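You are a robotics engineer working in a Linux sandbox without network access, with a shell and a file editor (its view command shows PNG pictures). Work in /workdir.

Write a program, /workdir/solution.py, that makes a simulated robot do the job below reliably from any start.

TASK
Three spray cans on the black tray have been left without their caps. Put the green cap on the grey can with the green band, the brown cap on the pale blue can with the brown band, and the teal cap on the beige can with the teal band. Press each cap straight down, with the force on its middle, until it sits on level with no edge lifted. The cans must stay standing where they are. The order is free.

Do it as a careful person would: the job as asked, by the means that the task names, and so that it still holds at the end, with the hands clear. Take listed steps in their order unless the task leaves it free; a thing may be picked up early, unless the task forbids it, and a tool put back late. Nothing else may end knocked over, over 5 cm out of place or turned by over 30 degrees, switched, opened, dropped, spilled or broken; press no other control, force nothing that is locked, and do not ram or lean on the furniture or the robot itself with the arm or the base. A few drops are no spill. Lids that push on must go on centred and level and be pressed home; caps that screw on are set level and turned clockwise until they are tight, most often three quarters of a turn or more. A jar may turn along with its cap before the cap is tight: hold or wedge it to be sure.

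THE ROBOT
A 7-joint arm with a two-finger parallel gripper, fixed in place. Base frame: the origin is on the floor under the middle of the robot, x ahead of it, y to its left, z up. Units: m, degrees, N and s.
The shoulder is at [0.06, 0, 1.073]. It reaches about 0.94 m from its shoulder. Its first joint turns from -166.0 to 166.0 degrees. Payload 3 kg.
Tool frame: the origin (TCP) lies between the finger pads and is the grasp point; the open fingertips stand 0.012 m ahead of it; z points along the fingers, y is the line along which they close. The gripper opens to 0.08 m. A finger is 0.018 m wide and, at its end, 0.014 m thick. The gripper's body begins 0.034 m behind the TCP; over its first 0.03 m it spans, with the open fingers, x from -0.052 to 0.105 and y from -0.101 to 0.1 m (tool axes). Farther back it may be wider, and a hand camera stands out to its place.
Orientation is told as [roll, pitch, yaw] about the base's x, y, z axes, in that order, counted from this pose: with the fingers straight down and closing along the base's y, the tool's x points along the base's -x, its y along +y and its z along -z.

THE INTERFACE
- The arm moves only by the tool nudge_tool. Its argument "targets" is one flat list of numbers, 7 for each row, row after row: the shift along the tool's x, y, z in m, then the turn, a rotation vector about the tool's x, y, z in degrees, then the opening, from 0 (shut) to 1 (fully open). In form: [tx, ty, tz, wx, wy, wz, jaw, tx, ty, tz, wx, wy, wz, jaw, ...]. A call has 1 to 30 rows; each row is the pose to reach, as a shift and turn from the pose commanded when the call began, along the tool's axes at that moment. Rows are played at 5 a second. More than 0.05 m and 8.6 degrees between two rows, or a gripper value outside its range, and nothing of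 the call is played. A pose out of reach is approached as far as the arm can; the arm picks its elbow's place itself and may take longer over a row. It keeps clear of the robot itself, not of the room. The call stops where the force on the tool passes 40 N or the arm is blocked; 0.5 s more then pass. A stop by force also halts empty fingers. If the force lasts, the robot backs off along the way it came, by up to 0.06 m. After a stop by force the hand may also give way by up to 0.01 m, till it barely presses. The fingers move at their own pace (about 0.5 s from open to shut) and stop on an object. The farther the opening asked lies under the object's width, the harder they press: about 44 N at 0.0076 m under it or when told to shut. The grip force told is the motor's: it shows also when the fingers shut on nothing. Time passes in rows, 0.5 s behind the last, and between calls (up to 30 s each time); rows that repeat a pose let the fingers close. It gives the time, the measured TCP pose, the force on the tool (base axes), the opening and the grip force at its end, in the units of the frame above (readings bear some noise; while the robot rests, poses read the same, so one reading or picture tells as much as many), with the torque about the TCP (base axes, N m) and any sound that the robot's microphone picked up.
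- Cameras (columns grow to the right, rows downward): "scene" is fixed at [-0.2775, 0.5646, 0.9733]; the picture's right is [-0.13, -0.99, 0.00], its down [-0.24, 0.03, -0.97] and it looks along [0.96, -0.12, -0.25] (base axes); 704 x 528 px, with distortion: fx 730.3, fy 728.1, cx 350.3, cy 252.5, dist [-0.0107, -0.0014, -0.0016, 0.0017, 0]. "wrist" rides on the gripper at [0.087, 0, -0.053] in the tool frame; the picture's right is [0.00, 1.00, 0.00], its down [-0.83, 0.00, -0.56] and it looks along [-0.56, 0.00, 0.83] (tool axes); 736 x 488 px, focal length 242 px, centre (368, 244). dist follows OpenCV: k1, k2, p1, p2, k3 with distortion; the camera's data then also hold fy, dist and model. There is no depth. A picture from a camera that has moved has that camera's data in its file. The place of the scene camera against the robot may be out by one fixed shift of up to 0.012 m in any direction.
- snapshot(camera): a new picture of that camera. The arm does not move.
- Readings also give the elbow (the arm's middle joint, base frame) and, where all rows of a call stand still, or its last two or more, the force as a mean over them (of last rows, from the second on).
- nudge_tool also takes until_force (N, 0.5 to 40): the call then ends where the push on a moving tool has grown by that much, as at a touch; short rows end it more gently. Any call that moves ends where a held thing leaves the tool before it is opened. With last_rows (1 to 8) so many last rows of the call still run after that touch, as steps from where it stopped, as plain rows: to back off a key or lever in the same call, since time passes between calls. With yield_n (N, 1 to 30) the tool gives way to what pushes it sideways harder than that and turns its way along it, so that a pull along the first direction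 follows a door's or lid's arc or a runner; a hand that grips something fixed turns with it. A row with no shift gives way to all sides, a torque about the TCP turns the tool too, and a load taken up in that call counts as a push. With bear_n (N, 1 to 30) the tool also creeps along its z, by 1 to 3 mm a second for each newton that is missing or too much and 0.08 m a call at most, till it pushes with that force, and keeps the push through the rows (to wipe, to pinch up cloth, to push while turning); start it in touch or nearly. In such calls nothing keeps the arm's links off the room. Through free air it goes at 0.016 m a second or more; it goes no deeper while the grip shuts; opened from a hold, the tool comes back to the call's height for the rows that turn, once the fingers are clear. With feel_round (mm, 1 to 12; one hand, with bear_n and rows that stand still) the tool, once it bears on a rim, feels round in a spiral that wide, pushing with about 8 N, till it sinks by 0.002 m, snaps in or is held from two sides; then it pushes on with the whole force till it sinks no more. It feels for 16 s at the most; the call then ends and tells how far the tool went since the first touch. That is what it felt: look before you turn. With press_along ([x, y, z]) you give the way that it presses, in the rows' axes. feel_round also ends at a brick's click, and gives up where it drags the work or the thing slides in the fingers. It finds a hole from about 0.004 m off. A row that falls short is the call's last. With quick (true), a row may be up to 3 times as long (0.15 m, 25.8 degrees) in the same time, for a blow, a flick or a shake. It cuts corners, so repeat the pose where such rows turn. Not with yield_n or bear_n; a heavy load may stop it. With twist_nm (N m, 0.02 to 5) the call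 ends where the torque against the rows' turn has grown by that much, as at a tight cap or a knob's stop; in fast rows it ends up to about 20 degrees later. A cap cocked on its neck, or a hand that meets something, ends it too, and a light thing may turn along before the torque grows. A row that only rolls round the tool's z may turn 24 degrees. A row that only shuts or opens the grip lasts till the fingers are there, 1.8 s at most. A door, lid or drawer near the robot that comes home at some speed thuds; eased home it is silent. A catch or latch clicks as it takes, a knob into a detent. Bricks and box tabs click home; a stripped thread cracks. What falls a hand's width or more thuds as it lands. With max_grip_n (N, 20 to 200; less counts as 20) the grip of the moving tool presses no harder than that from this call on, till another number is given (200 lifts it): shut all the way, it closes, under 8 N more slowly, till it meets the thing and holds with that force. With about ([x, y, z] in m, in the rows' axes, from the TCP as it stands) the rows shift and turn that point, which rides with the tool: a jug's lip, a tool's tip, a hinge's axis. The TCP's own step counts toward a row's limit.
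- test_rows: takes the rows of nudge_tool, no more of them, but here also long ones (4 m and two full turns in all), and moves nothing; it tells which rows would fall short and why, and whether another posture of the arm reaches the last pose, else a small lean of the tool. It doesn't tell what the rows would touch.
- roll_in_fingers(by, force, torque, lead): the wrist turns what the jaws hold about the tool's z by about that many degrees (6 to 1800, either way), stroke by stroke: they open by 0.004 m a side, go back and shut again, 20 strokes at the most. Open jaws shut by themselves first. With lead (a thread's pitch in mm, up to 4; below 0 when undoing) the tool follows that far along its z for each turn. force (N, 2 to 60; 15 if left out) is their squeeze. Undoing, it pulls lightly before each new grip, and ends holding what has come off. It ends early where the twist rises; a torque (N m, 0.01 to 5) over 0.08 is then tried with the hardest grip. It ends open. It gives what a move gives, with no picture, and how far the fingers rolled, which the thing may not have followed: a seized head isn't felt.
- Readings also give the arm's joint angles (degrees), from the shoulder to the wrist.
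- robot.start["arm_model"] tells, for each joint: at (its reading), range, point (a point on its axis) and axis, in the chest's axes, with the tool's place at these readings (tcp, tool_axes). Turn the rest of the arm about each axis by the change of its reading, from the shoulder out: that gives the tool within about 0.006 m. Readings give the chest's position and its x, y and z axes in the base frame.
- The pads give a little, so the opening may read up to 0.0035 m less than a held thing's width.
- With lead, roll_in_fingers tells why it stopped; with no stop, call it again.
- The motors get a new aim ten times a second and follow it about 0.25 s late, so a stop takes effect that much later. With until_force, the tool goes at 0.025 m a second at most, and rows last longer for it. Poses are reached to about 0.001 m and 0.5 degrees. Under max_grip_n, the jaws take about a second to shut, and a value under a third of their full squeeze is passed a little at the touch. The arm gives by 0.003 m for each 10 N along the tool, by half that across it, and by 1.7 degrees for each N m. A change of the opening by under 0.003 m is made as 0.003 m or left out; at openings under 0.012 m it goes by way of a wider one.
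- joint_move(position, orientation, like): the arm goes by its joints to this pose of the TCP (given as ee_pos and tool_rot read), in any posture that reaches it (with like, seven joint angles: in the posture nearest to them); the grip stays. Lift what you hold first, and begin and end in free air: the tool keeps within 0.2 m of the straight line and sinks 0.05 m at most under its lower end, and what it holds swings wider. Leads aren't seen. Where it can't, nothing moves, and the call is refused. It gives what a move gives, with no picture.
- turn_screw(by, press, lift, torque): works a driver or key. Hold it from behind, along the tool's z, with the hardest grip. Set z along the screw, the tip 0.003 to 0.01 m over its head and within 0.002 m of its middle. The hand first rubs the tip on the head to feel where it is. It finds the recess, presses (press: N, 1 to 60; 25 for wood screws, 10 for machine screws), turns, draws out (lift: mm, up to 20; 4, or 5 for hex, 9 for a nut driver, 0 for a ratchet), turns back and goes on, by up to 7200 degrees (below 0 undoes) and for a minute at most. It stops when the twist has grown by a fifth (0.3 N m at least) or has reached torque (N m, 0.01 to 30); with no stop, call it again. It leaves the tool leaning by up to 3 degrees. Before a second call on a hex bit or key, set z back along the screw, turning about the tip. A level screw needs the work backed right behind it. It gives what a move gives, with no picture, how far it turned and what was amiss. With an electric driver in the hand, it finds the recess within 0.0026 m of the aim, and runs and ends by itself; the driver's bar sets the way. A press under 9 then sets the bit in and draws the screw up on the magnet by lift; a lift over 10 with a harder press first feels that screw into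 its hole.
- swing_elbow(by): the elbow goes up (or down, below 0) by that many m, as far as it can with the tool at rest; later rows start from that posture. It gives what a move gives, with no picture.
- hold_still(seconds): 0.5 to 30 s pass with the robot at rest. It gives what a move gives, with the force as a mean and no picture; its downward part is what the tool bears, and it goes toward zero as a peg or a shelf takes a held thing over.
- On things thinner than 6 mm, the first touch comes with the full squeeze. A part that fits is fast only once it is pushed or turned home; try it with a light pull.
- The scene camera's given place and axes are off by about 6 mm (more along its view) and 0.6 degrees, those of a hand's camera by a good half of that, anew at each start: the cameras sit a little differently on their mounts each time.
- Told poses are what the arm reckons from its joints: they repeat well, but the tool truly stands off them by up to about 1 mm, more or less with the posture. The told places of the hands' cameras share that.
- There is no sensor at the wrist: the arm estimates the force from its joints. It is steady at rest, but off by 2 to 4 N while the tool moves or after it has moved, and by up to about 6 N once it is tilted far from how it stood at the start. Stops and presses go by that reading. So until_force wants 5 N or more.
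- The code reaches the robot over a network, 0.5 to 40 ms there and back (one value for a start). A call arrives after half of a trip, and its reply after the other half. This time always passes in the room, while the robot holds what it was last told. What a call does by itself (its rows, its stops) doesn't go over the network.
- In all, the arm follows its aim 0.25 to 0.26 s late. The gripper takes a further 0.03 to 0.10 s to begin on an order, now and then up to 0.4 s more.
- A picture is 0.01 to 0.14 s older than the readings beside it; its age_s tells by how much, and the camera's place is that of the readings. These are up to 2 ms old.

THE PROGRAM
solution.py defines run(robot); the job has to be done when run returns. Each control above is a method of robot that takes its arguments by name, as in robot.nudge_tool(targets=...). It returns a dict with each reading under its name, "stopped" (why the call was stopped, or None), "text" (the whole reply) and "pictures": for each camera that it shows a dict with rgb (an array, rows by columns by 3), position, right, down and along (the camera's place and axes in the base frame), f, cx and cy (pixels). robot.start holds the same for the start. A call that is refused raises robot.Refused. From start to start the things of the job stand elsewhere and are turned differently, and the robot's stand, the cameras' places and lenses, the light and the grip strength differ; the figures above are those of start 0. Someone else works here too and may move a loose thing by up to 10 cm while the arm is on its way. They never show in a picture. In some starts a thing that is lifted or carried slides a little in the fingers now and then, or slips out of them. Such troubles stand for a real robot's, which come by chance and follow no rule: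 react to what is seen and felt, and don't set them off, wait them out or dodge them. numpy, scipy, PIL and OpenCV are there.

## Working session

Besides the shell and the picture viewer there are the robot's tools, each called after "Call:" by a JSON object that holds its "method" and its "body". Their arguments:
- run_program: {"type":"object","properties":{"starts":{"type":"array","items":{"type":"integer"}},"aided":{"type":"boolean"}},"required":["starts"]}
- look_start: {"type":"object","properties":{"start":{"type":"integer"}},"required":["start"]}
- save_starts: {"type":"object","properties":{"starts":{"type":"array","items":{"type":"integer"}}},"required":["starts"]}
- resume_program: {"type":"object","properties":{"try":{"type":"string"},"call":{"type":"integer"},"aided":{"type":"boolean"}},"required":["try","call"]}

Start 0 reads:
time_s: 0.0
ee_pos: [0.6216, 0.2536, 0.8709]
tool_rot: [0.0, 0.1, -0.1]
force: [0.0, 0.0, 0.0]
torque: [0.0, 0.0, 0.0]
gripper_width: 0.08
grasp_force: 0.1
joint angles: [24.2, 27.0, 0.1, 112.6, -0.1, 40.5, 24.4]
elbow: [0.2579, 0.0891, 1.317]
chest position: [0.0001, 0.0001, 1.073]
chest axes: [[1.0, 0.0, 0.0], [0.0, 1.0, 0.0], [0.0, 0.0, 1.0]]
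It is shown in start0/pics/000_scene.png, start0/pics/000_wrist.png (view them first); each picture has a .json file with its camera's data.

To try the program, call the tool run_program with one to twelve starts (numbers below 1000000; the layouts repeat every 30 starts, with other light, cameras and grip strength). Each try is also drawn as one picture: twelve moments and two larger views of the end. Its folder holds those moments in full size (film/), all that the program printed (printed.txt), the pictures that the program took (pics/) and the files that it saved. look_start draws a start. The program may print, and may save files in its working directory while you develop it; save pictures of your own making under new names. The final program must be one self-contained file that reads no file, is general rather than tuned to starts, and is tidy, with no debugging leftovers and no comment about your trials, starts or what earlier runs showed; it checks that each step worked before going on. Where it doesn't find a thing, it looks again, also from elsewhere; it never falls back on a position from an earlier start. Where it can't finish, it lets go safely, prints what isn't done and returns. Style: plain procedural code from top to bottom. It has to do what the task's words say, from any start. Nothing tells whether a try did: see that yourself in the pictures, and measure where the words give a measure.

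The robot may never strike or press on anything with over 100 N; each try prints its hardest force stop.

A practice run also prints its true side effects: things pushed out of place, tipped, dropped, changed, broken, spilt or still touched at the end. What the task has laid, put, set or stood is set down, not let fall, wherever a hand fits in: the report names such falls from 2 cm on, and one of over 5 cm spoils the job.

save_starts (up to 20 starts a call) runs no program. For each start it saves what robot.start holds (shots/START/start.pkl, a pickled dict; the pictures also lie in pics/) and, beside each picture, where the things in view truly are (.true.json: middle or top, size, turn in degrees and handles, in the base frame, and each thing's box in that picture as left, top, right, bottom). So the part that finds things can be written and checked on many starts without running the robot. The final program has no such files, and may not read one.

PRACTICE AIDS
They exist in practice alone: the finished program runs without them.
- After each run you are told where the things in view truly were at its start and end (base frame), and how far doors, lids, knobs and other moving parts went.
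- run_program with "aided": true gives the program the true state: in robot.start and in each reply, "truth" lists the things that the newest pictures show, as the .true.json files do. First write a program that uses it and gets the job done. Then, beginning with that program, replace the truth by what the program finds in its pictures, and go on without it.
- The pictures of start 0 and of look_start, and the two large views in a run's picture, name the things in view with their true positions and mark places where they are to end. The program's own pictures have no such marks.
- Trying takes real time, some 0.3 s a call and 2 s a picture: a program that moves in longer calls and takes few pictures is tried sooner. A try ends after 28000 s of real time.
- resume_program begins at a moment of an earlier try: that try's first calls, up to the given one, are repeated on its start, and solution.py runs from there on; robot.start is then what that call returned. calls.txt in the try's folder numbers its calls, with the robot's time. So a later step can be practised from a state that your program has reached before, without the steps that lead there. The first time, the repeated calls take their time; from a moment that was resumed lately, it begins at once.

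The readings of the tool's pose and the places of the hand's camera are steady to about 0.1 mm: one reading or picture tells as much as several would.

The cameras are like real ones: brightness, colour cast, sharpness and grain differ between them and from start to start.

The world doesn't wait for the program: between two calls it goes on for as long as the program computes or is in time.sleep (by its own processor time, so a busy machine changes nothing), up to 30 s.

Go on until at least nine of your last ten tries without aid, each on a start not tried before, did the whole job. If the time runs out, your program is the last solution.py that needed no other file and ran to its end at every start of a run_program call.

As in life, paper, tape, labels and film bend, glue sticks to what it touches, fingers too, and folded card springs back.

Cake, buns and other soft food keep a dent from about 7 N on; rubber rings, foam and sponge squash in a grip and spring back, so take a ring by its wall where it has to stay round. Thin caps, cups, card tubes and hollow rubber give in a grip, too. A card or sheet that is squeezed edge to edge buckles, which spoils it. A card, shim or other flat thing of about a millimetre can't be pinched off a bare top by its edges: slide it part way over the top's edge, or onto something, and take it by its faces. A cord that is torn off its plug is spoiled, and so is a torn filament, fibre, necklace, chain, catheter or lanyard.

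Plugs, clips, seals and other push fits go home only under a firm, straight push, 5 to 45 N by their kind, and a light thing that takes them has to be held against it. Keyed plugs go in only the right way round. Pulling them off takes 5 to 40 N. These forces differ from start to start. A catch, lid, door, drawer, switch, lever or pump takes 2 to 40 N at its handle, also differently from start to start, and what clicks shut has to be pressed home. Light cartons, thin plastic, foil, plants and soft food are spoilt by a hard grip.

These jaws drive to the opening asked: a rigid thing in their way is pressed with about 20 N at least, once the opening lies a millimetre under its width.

```bash
cd /workdir; ls -laR . | head -50; cat start0/pics/*.json; nproc; python3 -V
```

```text
.:
total 16
drwxr-xr-x  4 agent agent 4096 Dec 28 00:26 .
drwxr-xr-x 22 root  root  4096 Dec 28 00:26 ..
drwxr-xr-x  2 agent agent 4096 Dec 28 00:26 pics
drwxr-xr-x  3 agent agent 4096 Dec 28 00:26 start0

./pics:
total 8
drwxr-xr-x 2 agent agent 4096 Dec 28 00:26 .
drwxr-xr-x 4 agent agent 4096 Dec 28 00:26 ..

./start0:
total 12
drwxr-xr-x 3 agent agent 4096 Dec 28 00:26 .
drwxr-xr-x 4 agent agent 4096 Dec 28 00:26 ..
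drwxr-xr-x 2 agent agent 4096 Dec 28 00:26 pics

./start0/pics:
total 988
drwxr-xr-x 2 agent agent   4096 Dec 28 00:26 .
drwxr-xr-x 3 agent agent   4096 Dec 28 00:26 ..
-rw-r--r-- 1 agent agent    279 Jan  1  1970 000_scene.json
-rw-r--r-- 1 agent agent 512970 Jan  1  1970 000_scene.png
-rw-r--r-- 1 agent agent    197 Jan  1  1970 000_wrist.json
-rw-r--r-- 1 agent agent 477902 Jan  1  1970 000_wrist.png
{"position": [-0.2775, 0.5646, 0.9733], "right": [-0.1265, -0.992, 0.0], "down": [-0.2439, 0.0311, -0.9693], "along": [0.9615, -0.1226, -0.2458], "f": 730.3, "cx": 350.3, "cy": 252.5, "fy": 728.1, "dist": [-0.0107, -0.0014, -0.0016, 0.0017, 0], "model": "radial", "age_s": 0.107}{"position": [0.5354, 0.2544, 0.9246], "right": [0.0011, 1.0, -0.0002], "down": [0.8273, -0.0008, 0.5617], "along": [0.5617, -0.0008, -0.8273], "f": 241.7, "cx": 368.0, "cy": 244.0, "age_s": 0.104}2
Python 3.13.15
```

View /workdir/start0/pics/000_scene.png

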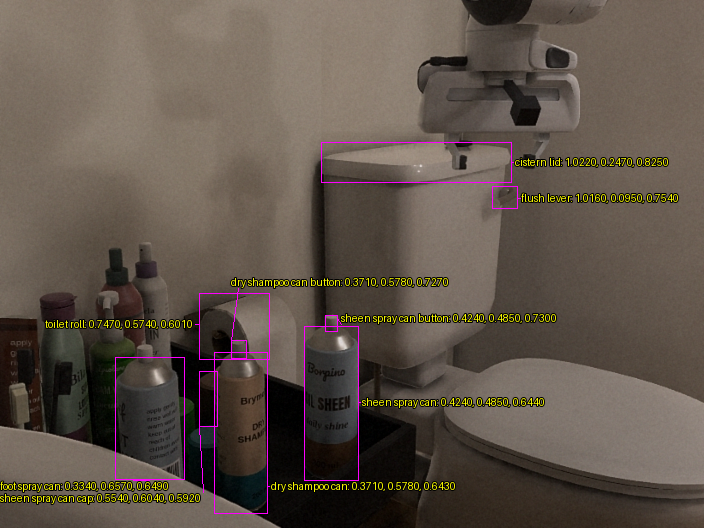

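View /workdir/start0/pics/000_wrist.png

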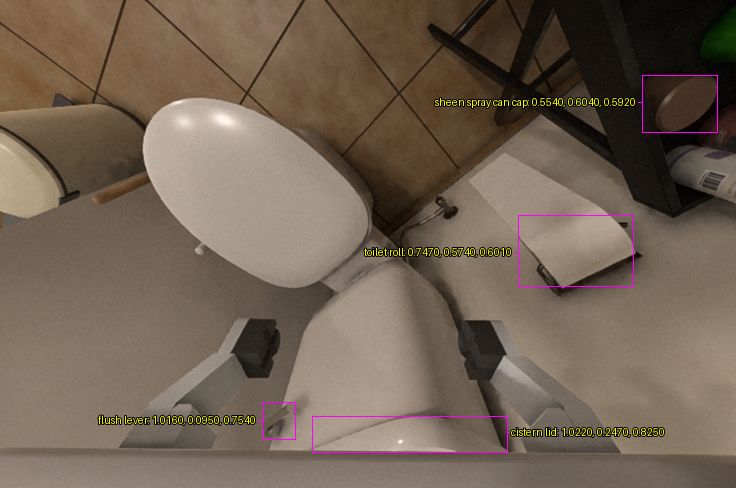

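Call:
{"method": "save_starts", "body": {"starts": [0,1,2,3,4,5,6,7,8,9,10,11,12,13,14,15,16,17,18,19]}}

```text
shots/0: start.pkl, pics/000_scene.true.json, pics/000_wrist.true.json
shots/1: start.pkl, pics/000_scene.true.json, pics/000_wrist.true.json
shots/2: start.pkl, pics/000_scene.true.json, pics/000_wrist.true.json
shots/3: start.pkl, pics/000_scene.true.json, pics/000_wrist.true.json
shots/4: start.pkl, pics/000_scene.true.json, pics/000_wrist.true.json
shots/5: start.pkl, pics/000_scene.true.json, pics/000_wrist.true.json
shots/6: start.pkl, pics/000_scene.true.json, pics/000_wrist.true.json
shots/7: start.pkl, pics/000_scene.true.json, pics/000_wrist.true.json
shots/8: start.pkl, pics/000_scene.true.json, pics/000_wrist.true.json
shots/9: start.pkl, pics/000_scene.true.json, pics/000_wrist.true.json
shots/10: start.pkl, pics/000_scene.true.json, pics/000_wrist.true.json
shots/11: start.pkl, pics/000_scene.true.json, pics/000_wrist.true.json
shots/12: start.pkl, pics/000_scene.true.json, pics/000_wrist.true.json
shots/13: start.pkl, pics/000_scene.true.json, pics/000_wrist.true.json
shots/14: start.pkl, pics/000_scene.true.json, pics/000_wrist.true.json
shots/15: start.pkl, pics/000_scene.true.json, pics/000_wrist.true.json
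shots/16: start.pkl, pics/000_scene.true.json, pics/000_wrist.true.json
shots/17: start.pkl, pics/000_scene.true.json, pics/000_wrist.true.json
shots/18: start.pkl, pics/000_scene.true.json, pics/000_wrist.true.json
shots/19: start.pkl, pics/000_scene.true.json, pics/000_wrist.true.json
```

```bash
cd /workdir; ls -R shots/0; cat shots/0/pics/000_scene.true.json; echo; cat shots/0/pics/000_wrist.true.json; python3 -c "
import pickle
d=pickle.load(open('shots/0/start.pkl','rb'))
for k,v in d.items():
    if k=='pictures':
        for c,p in v.items(): print(c,{a:(b if a!='rgb' else b.shape) for a,b in p.items()})
    else: print(k,v)
"; pip list 2>/dev/null
```

```text
shots/0:
pics
start.pkl

shots/0/pics:
000_scene.json
000_scene.png
000_scene.true.json
000_wrist.json
000_wrist.png
000_wrist.true.json
{"time_s": 0.0, "things": [{"name": "foot spray can", "centre": [0.334, 0.657, 0.649], "size": [0.052, 0.052, 0.167], "yaw": -175.0, "tilt": 0, "foot_top_z": [0.566, 0.733], "box": [115, 357, 184, 479]}, {"name": "sheen spray can", "centre": [0.424, 0.485, 0.644], "size": [0.055, 0.055, 0.157], "yaw": -110.0, "tilt": 0, "foot_top_z": [0.566, 0.723], "box": [304, 326, 358, 480]}, {"name": "dry shampoo can", "centre": [0.371, 0.578, 0.643], "size": [0.046, 0.046, 0.154], "yaw": -38.0, "tilt": 0, "foot_top_z": [0.566, 0.72], "box": [214, 352, 267, 513]}, {"name": "sheen spray can button", "centre": [0.424, 0.485, 0.73], "handles": [[0.424, 0.485, 0.737]], "moves": "slides", "axis": [0.0, 0.0, -1.0], "now": -0.0, "shut_open": [0.0, 0.003], "box": [325, 315, 337, 331]}, {"name": "cistern lid", "centre": [1.022, 0.247, 0.825], "size": [0.38, 0.194, 0.029], "yaw": -45.0, "tilt": 0, "foot_top_z": [0.81, 0.839], "box": [321, 142, 511, 182]}, {"name": "dry shampoo can button", "centre":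 [0.371, 0.578, 0.727], "handles": [[0.371, 0.578, 0.734]], "moves": "slides", "axis": [0.0, 0.0, -1.0], "now": -0.0, "shut_open": [0.0, 0.003], "box": [231, 340, 246, 358]}, {"name": "toilet roll", "centre": [0.747, 0.574, 0.601], "size": [0.104, 0.104, 0.1], "yaw": 45.0, "tilt": 91, "foot_top_z": [0.532, 0.67], "box": [199, 293, 269, 359]}, {"name": "flush lever", "centre": [1.016, 0.095, 0.754], "handles": [[0.984, 0.117, 0.752]], "moves": "turns", "axis": [-0.71, -0.71, 0.0], "pivot": [1.045, 0.086, 0.755], "now": -0.0, "shut_open": [0.0, 40.0], "box": [492, 186, 517, 208]}, {"name": "sheen spray can cap", "centre": [0.554, 0.604, 0.592], "size": [0.055, 0.055, 0.052], "yaw": 45.0, "tilt": 0, "foot_top_z": [0.566, 0.618], "box": [199, 371, 217, 426]}]}
{"time_s": 0.0, "things": [{"name": "foot spray can", "centre": [0.334, 0.657, 0.649], "size": [0.052, 0.052, 0.167], "yaw": -175.0, "tilt": 0, "foot_top_z": [0.566, 0.733]}, {"name": "sheen spray can", "centre": [0.424, 0.485, 0.644], "size": [0.055, 0.055, 0.157], "yaw": -110.0, "tilt": 0, "foot_top_z": [0.566, 0.723]}, {"name": "dry shampoo can", "centre": [0.371, 0.578, 0.643], "size": [0.046, 0.046, 0.154], "yaw": -38.0, "tilt": 0, "foot_top_z": [0.566, 0.72]}, {"name": "sheen spray can button", "centre": [0.424, 0.485, 0.73], "handles": [[0.424, 0.485, 0.737]], "moves": "slides", "axis": [0.0, 0.0, -1.0], "now": -0.0, "shut_open": [0.0, 0.003]}, {"name": "cistern lid", "centre": [1.022, 0.247, 0.825], "size": [0.38, 0.194, 0.029], "yaw": -45.0, "tilt": 0, "foot_top_z": [0.81, 0.839], "box": [312, 416, 507, 452]}, {"name": "dry shampoo can button", "centre": [0.371, 0.578, 0.727], "handles": [[0.371, 0.578, 0.734]], "moves": "slides", "axis": [0.0, 0.0, -1.0], "now": -0.0, "shut_open": [0.0, 0.003]}, {"name": "toilet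 roll", "centre": [0.747, 0.574, 0.601], "size": [0.104, 0.104, 0.1], "yaw": 45.0, "tilt": 91, "foot_top_z": [0.532, 0.67], "box": [518, 215, 633, 286]}, {"name": "flush lever", "centre": [1.016, 0.095, 0.754], "handles": [[0.984, 0.117, 0.752]], "moves": "turns", "axis": [-0.71, -0.71, 0.0], "pivot": [1.045, 0.086, 0.755], "now": -0.0, "shut_open": [0.0, 40.0], "box": [262, 402, 295, 439]}, {"name": "sheen spray can cap", "centre": [0.554, 0.604, 0.592], "size": [0.055, 0.055, 0.052], "yaw": 45.0, "tilt": 0, "foot_top_z": [0.566, 0.618], "box": [642, 75, 717, 132]}]}stopped None
text time_s: 0.0
ee_pos: [0.6216, 0.2536, 0.8709]
tool_rot: [0.0, 0.1, -0.1]
force: [0.0, 0.0, 0.0]
torque: [0.0, 0.0, 0.0]
gripper_width: 0.08
grasp_force: 0.1
joint angles: [24.2, 27.0, 0.1, 112.6, -0.1, 40.5, 24.4]
elbow: [0.2579, 0.0891, 1.317]
chest position: [0.0001, 0.0001, 1.073]
chest axes: [[1.0, 0.0, 0.0], [0.0, 1.0, 0.0], [0.0, 0.0, 1.0]]
time_s 0.0
ee_pos [0.6216, 0.2536, 0.8709]
tool_rot [0.0, 0.1, -0.1]
force [0.0, 0.0, 0.0]
torque [0.0, 0.0, 0.0]
gripper_width 0.08
grasp_force 0.1
joint angles [24.2, 27.0, 0.1, 112.6, -0.1, 40.5, 24.4]
elbow [0.2579, 0.0891, 1.317]
chest position [0.0001, 0.0001, 1.073]
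chest axes [[1.0, 0.0, 0.0], [0.0, 1.0, 0.0], [0.0, 0.0, 1.0]]
scene {'position': array([-0.2775,  0.5646,  0.9733]), 'right': array([-0.1265, -0.992 ,  0.    ]), 'down': array([-0.2439,  0.0311, -0.9693]), 'along': array([ 0.9615, -0.1226, -0.2458]), 'f': 730.3, 'cx': 350.3, 'cy': 252.5, 'fy': 728.1, 'dist': array([-0.0107, -0.0014, -0.0016,  0.0017,  0.    ]), 'model': 'radial', 'age_s': 0.107, 'rgb': (528, 704, 3)}
wrist {'position': array([0.5354, 0.2544, 0.9246]), 'right': array([ 1.1e-03,  1.0e+00, -2.0e-04]), 'down': array([ 8.273e-01, -8.000e-04,  5.617e-01]), 'along': array([ 5.617e-01, -8.000e-04, -8.273e-01]), 'f': 241.7, 'cx': 368.0, 'cy': 244.0, 'age_s': 0.104, 'rgb': (488, 736, 3)}
arm_model {'at': [24.2, 26.98, 0.11, 112.65, -0.08, 40.48, 24.43], 'range': [[-164.0, 164.0], [-99.0, 99.0], [-164.0, 164.0], [6.0, 174.0], [-164.0, 164.0], [-33.0, 179.0], [-209.0, 119.0]], 'point': [[0.06, 0.0, 0.0], [0.06, 0.0, 0.0], [0.1907, 0.0588, 0.2816], [0.2577, 0.0891, 0.2442], [0.5417, 0.2175, 0.0051], [0.5417, 0.2175, 0.0051], [0.6217, 0.2537, -0.102]], 'axis': [[0.0, 0.0, 1.0], [-0.41, 0.9121, 0.0], [0.4137, 0.186, 0.8912], [-0.4115, 0.9114, 0.0008], [0.5902, 0.2671, -0.7618], [-0.4124, 0.911, -0.0001], [-0.0016, -0.0008, -1.0]], 'slides': [False, False, False, False, False, False, False], 'tcp': [0.6215, 0.2536, -0.202], 'tool_axes': [[-1.0, 0.0013, 0.0016], [0.0013, 1.0, -0.0008], [-0.0016, -0.0008, -1.0]]}
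```

Call:
{"method": "save_starts", "body": {"starts": [20,21,22,23,24,25,26,27,28,29]}}

```text
shots/20: start.pkl, pics/000_scene.true.json, pics/000_wrist.true.json
shots/21: start.pkl, pics/000_scene.true.json, pics/000_wrist.true.json
shots/22: start.pkl, pics/000_scene.true.json, pics/000_wrist.true.json
shots/23: start.pkl, pics/000_scene.true.json, pics/000_wrist.true.json
shots/24: start.pkl, pics/000_scene.true.json, pics/000_wrist.true.json
shots/25: start.pkl, pics/000_scene.true.json, pics/000_wrist.true.json
shots/26: start.pkl, pics/000_scene.true.json, pics/000_wrist.true.json
shots/27: start.pkl, pics/000_scene.true.json, pics/000_wrist.true.json
shots/28: start.pkl, pics/000_scene.true.json, pics/000_wrist.true.json
shots/29: start.pkl, pics/000_scene.true.json, pics/000_wrist.true.json
```

```bash
cd /workdir; cat > sheet.py <<'E'
import pickle,sys,cv2,numpy as np,json
for cam in ('scene','wrist'):
  for g in range(0,20,10):
    ims=[]
    for s in range(g,g+10):
        d=pickle.load(open(f'shots/{s}/start.pkl','rb'))
        im=d['pictures'][cam]['rgb'][:,:,::-1].copy()
        cv2.putText(im,str(s),(10,30),0,1,(0,255,255),2)
        ims.append(cv2.resize(im,None,fx=.7,fy=.7,interpolation=cv2.INTER_AREA))
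    ims+= [ims[0]*0]*2
    cv2.imwrite(f'/tmp/{cam}{g}.png',np.vstack([np.hstack(ims[i:i+4]) for i in (0,4,8)]))
for s in range(20):
    d=pickle.load(open(f'shots/{s}/start.pkl','rb'))
    print(s,d['ee_pos'],d['tool_rot'],d['chest position'],d['pictures']['scene']['position'],d['pictures']['scene']['along'],d['pictures']['wrist']['f'])
    t=json.load(open(f'shots/{s}/pics/000_scene.true.json'))
    for x in t['things']:
        if 'can' in x['name'] and 'button' not in x['name'] or 'tray' in x['name']: print('    ',x['name'],x['centre'],x.get('size'),x.get('foot_top_z'),x.get('tilt'))
E
python3 sheet.py
```

```text
0 [0.6216, 0.2536, 0.8709] [0.0, 0.1, -0.1] [0.0001, 0.0001, 1.073] [-0.2775  0.5646  0.9733] [ 0.9615 -0.1226 -0.2458] 241.7
     foot spray can [0.334, 0.657, 0.649] [0.052, 0.052, 0.167] [0.566, 0.733] 0
     sheen spray can [0.424, 0.485, 0.644] [0.055, 0.055, 0.157] [0.566, 0.723] 0
     dry shampoo can [0.371, 0.578, 0.643] [0.046, 0.046, 0.154] [0.566, 0.72] 0
     sheen spray can cap [0.554, 0.604, 0.592] [0.055, 0.055, 0.052] [0.566, 0.618] 0
1 [0.4481, 0.2494, 0.9352] [0.1, 0.0, -0.1] [0.0001, -0.0001, 1.073] [1.16   0.0559 1.4189] [-0.7135  0.4174 -0.5628] 241.7
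     foot spray can [0.349, 0.678, 0.649] [0.052, 0.052, 0.167] [0.566, 0.733] 0
     sheen spray can [0.527, 0.54, 0.644] [0.055, 0.055, 0.157] [0.566, 0.723] 0
     dry shampoo can [0.361, 0.569, 0.643] [0.046, 0.046, 0.154] [0.566, 0.72] 0
2 [0.2658, 0.3526, 0.8871] [0.0, 0.0, 0.0] [0.0001, -0.0001, 1.0729] [ 0.5913 -0.9125  1.1012] [-0.1517  0.968  -0.2001] 241.7
     foot spray can [0.314, 0.643, 0.649] [0.052, 0.052, 0.167] [0.566, 0.733] 0
     sheen spray can [0.446, 0.45, 0.644] [0.055, 0.055, 0.157] [0.566, 0.723] 0
     dry shampoo can [0.376, 0.566, 0.643] [0.046, 0.046, 0.154] [0.566, 0.72] 0
     dry shampoo can cap [0.463, 0.576, 0.588] [0.046, 0.046, 0.045] [0.566, 0.611] 0
3 [0.4295, 0.2259, 0.9697] [0.0, 0.0, -0.1] [0.0001, -0.0, 1.073] [ 0.6007 -0.1407  1.1687] [-0.3674  0.7737 -0.5161] 241.7
     foot spray can [0.353, 0.583, 0.649] [0.052, 0.052, 0.167] [0.566, 0.733] 0
     sheen spray can [0.414, 0.428, 0.644] [0.055, 0.055, 0.157] [0.566, 0.723] 0
     dry shampoo can [0.344, 0.479, 0.643] [0.046, 0.046, 0.154] [0.566, 0.72] 0
4 [-0.024, 0.3827, 0.9256] [0.0, 0.0, -0.1] [-0.0001, 0.0, 1.073] [ 0.7331 -0.1251  1.1331] [-0.5177  0.7447 -0.4212] 241.7
     foot spray can [0.349, 0.608, 0.649] [0.052, 0.052, 0.167] [0.566, 0.733] 0
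     sheen spray can [0.505, 0.45, 0.644] [0.055, 0.055, 0.157] [0.566, 0.723] 0
     dry shampoo can [0.414, 0.523, 0.643] [0.046, 0.046, 0.154] [0.566, 0.72] 0
5 [-0.0914, 0.5334, 0.9626] [0.1, 0.0, 0.0] [0.0001, -0.0001, 1.0729] [ 0.7416 -0.0179  1.057 ] [-0.5817  0.7369 -0.3443] 241.7
     foot spray can [0.311, 0.644, 0.649] [0.052, 0.052, 0.167] [0.566, 0.733] 0
     sheen spray can [0.447, 0.519, 0.644] [0.055, 0.055, 0.157] [0.566, 0.723] 0
     dry shampoo can [0.336, 0.569, 0.643] [0.046, 0.046, 0.154] [0.566, 0.72] 0
6 [-0.008, 0.485, 0.8653] [0.0, 0.0, 0.0] [-0.0002, 0.0, 1.0731] [0.7782 0.0023 0.9922] [-0.6236  0.7341 -0.2686] 241.7
     foot spray can [0.279, 0.678, 0.649] [0.052, 0.052, 0.167] [0.566, 0.733] 0
     sheen spray can [0.442, 0.508, 0.644] [0.055, 0.055, 0.157] [0.566, 0.723] 0
     dry shampoo can [0.307, 0.595, 0.643] [0.046, 0.046, 0.154] [0.566, 0.72] 0
7 [0.1366, 0.4724, 0.9337] [0.1, 0.0, 0.1] [-0.0, -0.0001, 1.073] [ 0.4698 -1.1482  1.9941] [-0.054   0.8005 -0.597 ] 241.7
     foot spray can [0.333, 0.534, 0.649] [0.052, 0.052, 0.167] [0.566, 0.733] 0
     sheen spray can [0.453, 0.363, 0.644] [0.055, 0.055, 0.157] [0.566, 0.723] 0
     dry shampoo can [0.366, 0.44, 0.643] [0.046, 0.046, 0.154] [0.566, 0.72] 0
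     setting spray can cap [0.469, 0.691, 0.719] [0.04, 0.04, 0.045] [0.696, 0.741] 0
8 [0.4557, 0.3258, 0.9391] [0.0, 0.0, 0.0] [-0.0001, -0.0, 1.0729] [ 0.3872 -0.3363  1.2754] [ 0.3191  0.7002 -0.6387] 241.7
     foot spray can [0.677, 0.283, 0.649] [0.052, 0.052, 0.167] [0.566, 0.733] 0
     sheen spray can [0.643, 0.045, 0.644] [0.055, 0.055, 0.157] [0.566, 0.723] 0
     dry shampoo can [0.673, 0.2, 0.643] [0.046, 0.046, 0.154] [0.566, 0.72] 0
9 [0.3195, 0.2824, 0.916] [0.1, -0.1, -0.1] [-0.0001, 0.0001, 1.073] [-0.3601  0.5454  1.0335] [ 0.9307 -0.2133 -0.2972] 241.7
     foot spray can [0.289, 0.561, 0.649] [0.052, 0.052, 0.167] [0.566, 0.733] 0
     sheen spray can [0.405, 0.385, 0.644] [0.055, 0.055, 0.157] [0.566, 0.723] 0
     dry shampoo can [0.332, 0.469, 0.643] [0.046, 0.046, 0.154] [0.566, 0.72] 0
     dry shampoo can cap [0.428, 0.541, 0.588] [0.046, 0.046, 0.045] [0.566, 0.611] 0
10 [-0.0436, 0.408, 0.9348] [0.0, 0.0, 0.0] [-0.0001, 0.0001, 1.073] [ 0.7064 -0.3984  1.3836] [-0.3806  0.7744 -0.5054] 241.7
     foot spray can [0.357, 0.627, 0.649] [0.052, 0.052, 0.167] [0.566, 0.733] 0
     sheen spray can [0.46, 0.474, 0.644] [0.055, 0.055, 0.157] [0.566, 0.723] 0
     dry shampoo can [0.406, 0.539, 0.643] [0.046, 0.046, 0.154] [0.566, 0.72] 0
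11 [0.4913, 0.0458, 0.9687] [0.0, 0.0, 0.0] [0.0001, 0.0001, 1.0728] [ 0.9652 -0.0499  1.2885] [-0.6844  0.5161 -0.515 ] 241.7
     foot spray can [0.385, 0.658, 0.649] [0.052, 0.052, 0.167] [0.566, 0.733] 0
     sheen spray can [0.507, 0.484, 0.644] [0.055, 0.055, 0.157] [0.566, 0.723] 0
     dry shampoo can [0.394, 0.548, 0.643] [0.046, 0.046, 0.154] [0.566, 0.72] 0
12 [0.4482, 0.1041, 0.9047] [0.0, 0.0, 0.0] [0.0, 0.0, 1.073] [0.9529 0.0941 1.2601] [-0.7602  0.3898 -0.5198] 241.7
     foot spray can [0.279, 0.678, 0.649] [0.052, 0.052, 0.167] [0.566, 0.733] 0
     sheen spray can [0.414, 0.48, 0.644] [0.055, 0.055, 0.157] [0.566, 0.723] 0
     dry shampoo can [0.354, 0.646, 0.643] [0.046, 0.046, 0.154] [0.566, 0.72] 0
13 [0.4728, 0.2998, 0.9093] [0.0, 0.0, 0.0] [-0.0, -0.0001, 1.0731] [ 0.8523 -0.0161  0.9537] [-0.6667  0.7147 -0.2115] 241.7
     foot spray can [0.314, 0.643, 0.649] [0.052, 0.052, 0.167] [0.566, 0.733] 0
     sheen spray can [0.477, 0.494, 0.644] [0.055, 0.055, 0.157] [0.566, 0.723] 0
     dry shampoo can [0.352, 0.555, 0.643] [0.046, 0.046, 0.154] [0.566, 0.72] 0
     dry shampoo can cap [0.463, 0.576, 0.588] [0.046, 0.046, 0.045] [0.566, 0.611] 0
     sheen spray can cap [0.59, 0.568, 0.592] [0.055, 0.055, 0.052] [0.566, 0.618] 0
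     foot spray can cap [0.523, 0.622, 0.592] [0.052, 0.052, 0.052] [0.566, 0.618] 0
14 [0.3988, 0.3167, 0.8656] [0.0, 0.0, 0.0] [-0.0001, -0.0, 1.0732] [-0.006   0.7079  1.3757] [ 0.5045 -0.2988 -0.8101] 241.7
     foot spray can [0.314, 0.643, 0.649] [0.052, 0.052, 0.167] [0.566, 0.733] 0
     sheen spray can [0.516, 0.495, 0.644] [0.055, 0.055, 0.157] [0.566, 0.723] 0
     dry shampoo can [0.383, 0.565, 0.643] [0.046, 0.046, 0.154] [0.566, 0.72] 0
     dry shampoo can cap [0.463, 0.576, 0.588] [0.046, 0.046, 0.045] [0.566, 0.611] 0
     sheen spray can cap [0.59, 0.568, 0.592] [0.055, 0.055, 0.052] [0.566, 0.618] 0
     foot spray can cap [0.523, 0.622, 0.592] [0.052, 0.052, 0.052] [0.566, 0.618] 0
15 [0.4342, 0.1329, 0.9348] [0.0, 0.0, 0.0] [-0.0001, -0.0001, 1.0732] [ 0.1339 -0.6337  1.4162] [ 0.4776  0.6806 -0.5556] 241.7
     foot spray can [0.741, 0.172, 0.649] [0.052, 0.052, 0.167] [0.566, 0.733] 0
     sheen spray can [0.675, -0.013, 0.644] [0.055, 0.055, 0.157] [0.566, 0.723] 0
     dry shampoo can [0.667, 0.091, 0.643] [0.046, 0.046, 0.154] [0.566, 0.72] 0
16 [0.0711, 0.4086, 0.9541] [0.1, 0.0, -0.3] [0.0001, -0.0001, 1.0732] [0.8965 0.2124 1.1989] [-0.7503  0.3639 -0.5519] 241.7
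     foot spray can [0.369, 0.606, 0.649] [0.052, 0.052, 0.167] [0.566, 0.733] 0
     sheen spray can [0.426, 0.45, 0.644] [0.055, 0.055, 0.157] [0.566, 0.723] 0
     dry shampoo can [0.335, 0.522, 0.643] [0.046, 0.046, 0.154] [0.566, 0.72] 0
17 [0.2412, 0.4949, 0.9151] [0.0, 0.0, 0.0] [0.0, -0.0001, 1.0729] [0.9943 0.1407 1.057 ] [-0.8391  0.4032 -0.3651] 241.7
     foot spray can [0.391, 0.599, 0.649] [0.052, 0.052, 0.167] [0.566, 0.733] 0
     sheen spray can [0.478, 0.387, 0.644] [0.055, 0.055, 0.157] [0.566, 0.723] 0
     dry shampoo can [0.402, 0.485, 0.643] [0.046, 0.046, 0.154] [0.566, 0.72] 0
     setting spray can cap [0.505, 0.726, 0.719] [0.04, 0.04, 0.045] [0.696, 0.741] 0
18 [0.4826, 0.0968, 0.8983] [0.0, 0.0, 0.0] [0.0, 0.0001, 1.0733] [-0.2498  0.4416  1.0476] [ 0.9382 -0.0732 -0.3382] 241.7
     foot spray can [0.386, 0.61, 0.649] [0.052, 0.052, 0.167] [0.566, 0.733] 0
     sheen spray can [0.59, 0.498, 0.644] [0.055, 0.055, 0.157] [0.566, 0.723] 0
     dry shampoo can [0.465, 0.541, 0.643] [0.046, 0.046, 0.154] [0.566, 0.72] 0
19 [0.0177, 0.4825, 0.9056] [0.0, 0.0, 0.0] [-0.0, 0.0, 1.073] [0.8514 0.0231 1.0458] [-0.6472  0.684  -0.3365] 241.7
     foot spray can [0.349, 0.678, 0.649] [0.052, 0.052, 0.167] [0.566, 0.733] 0
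     sheen spray can [0.484, 0.475, 0.644] [0.055, 0.055, 0.157] [0.566, 0.723] 0
     dry shampoo can [0.429, 0.646, 0.643] [0.046, 0.046, 0.154] [0.566, 0.72] 0
```

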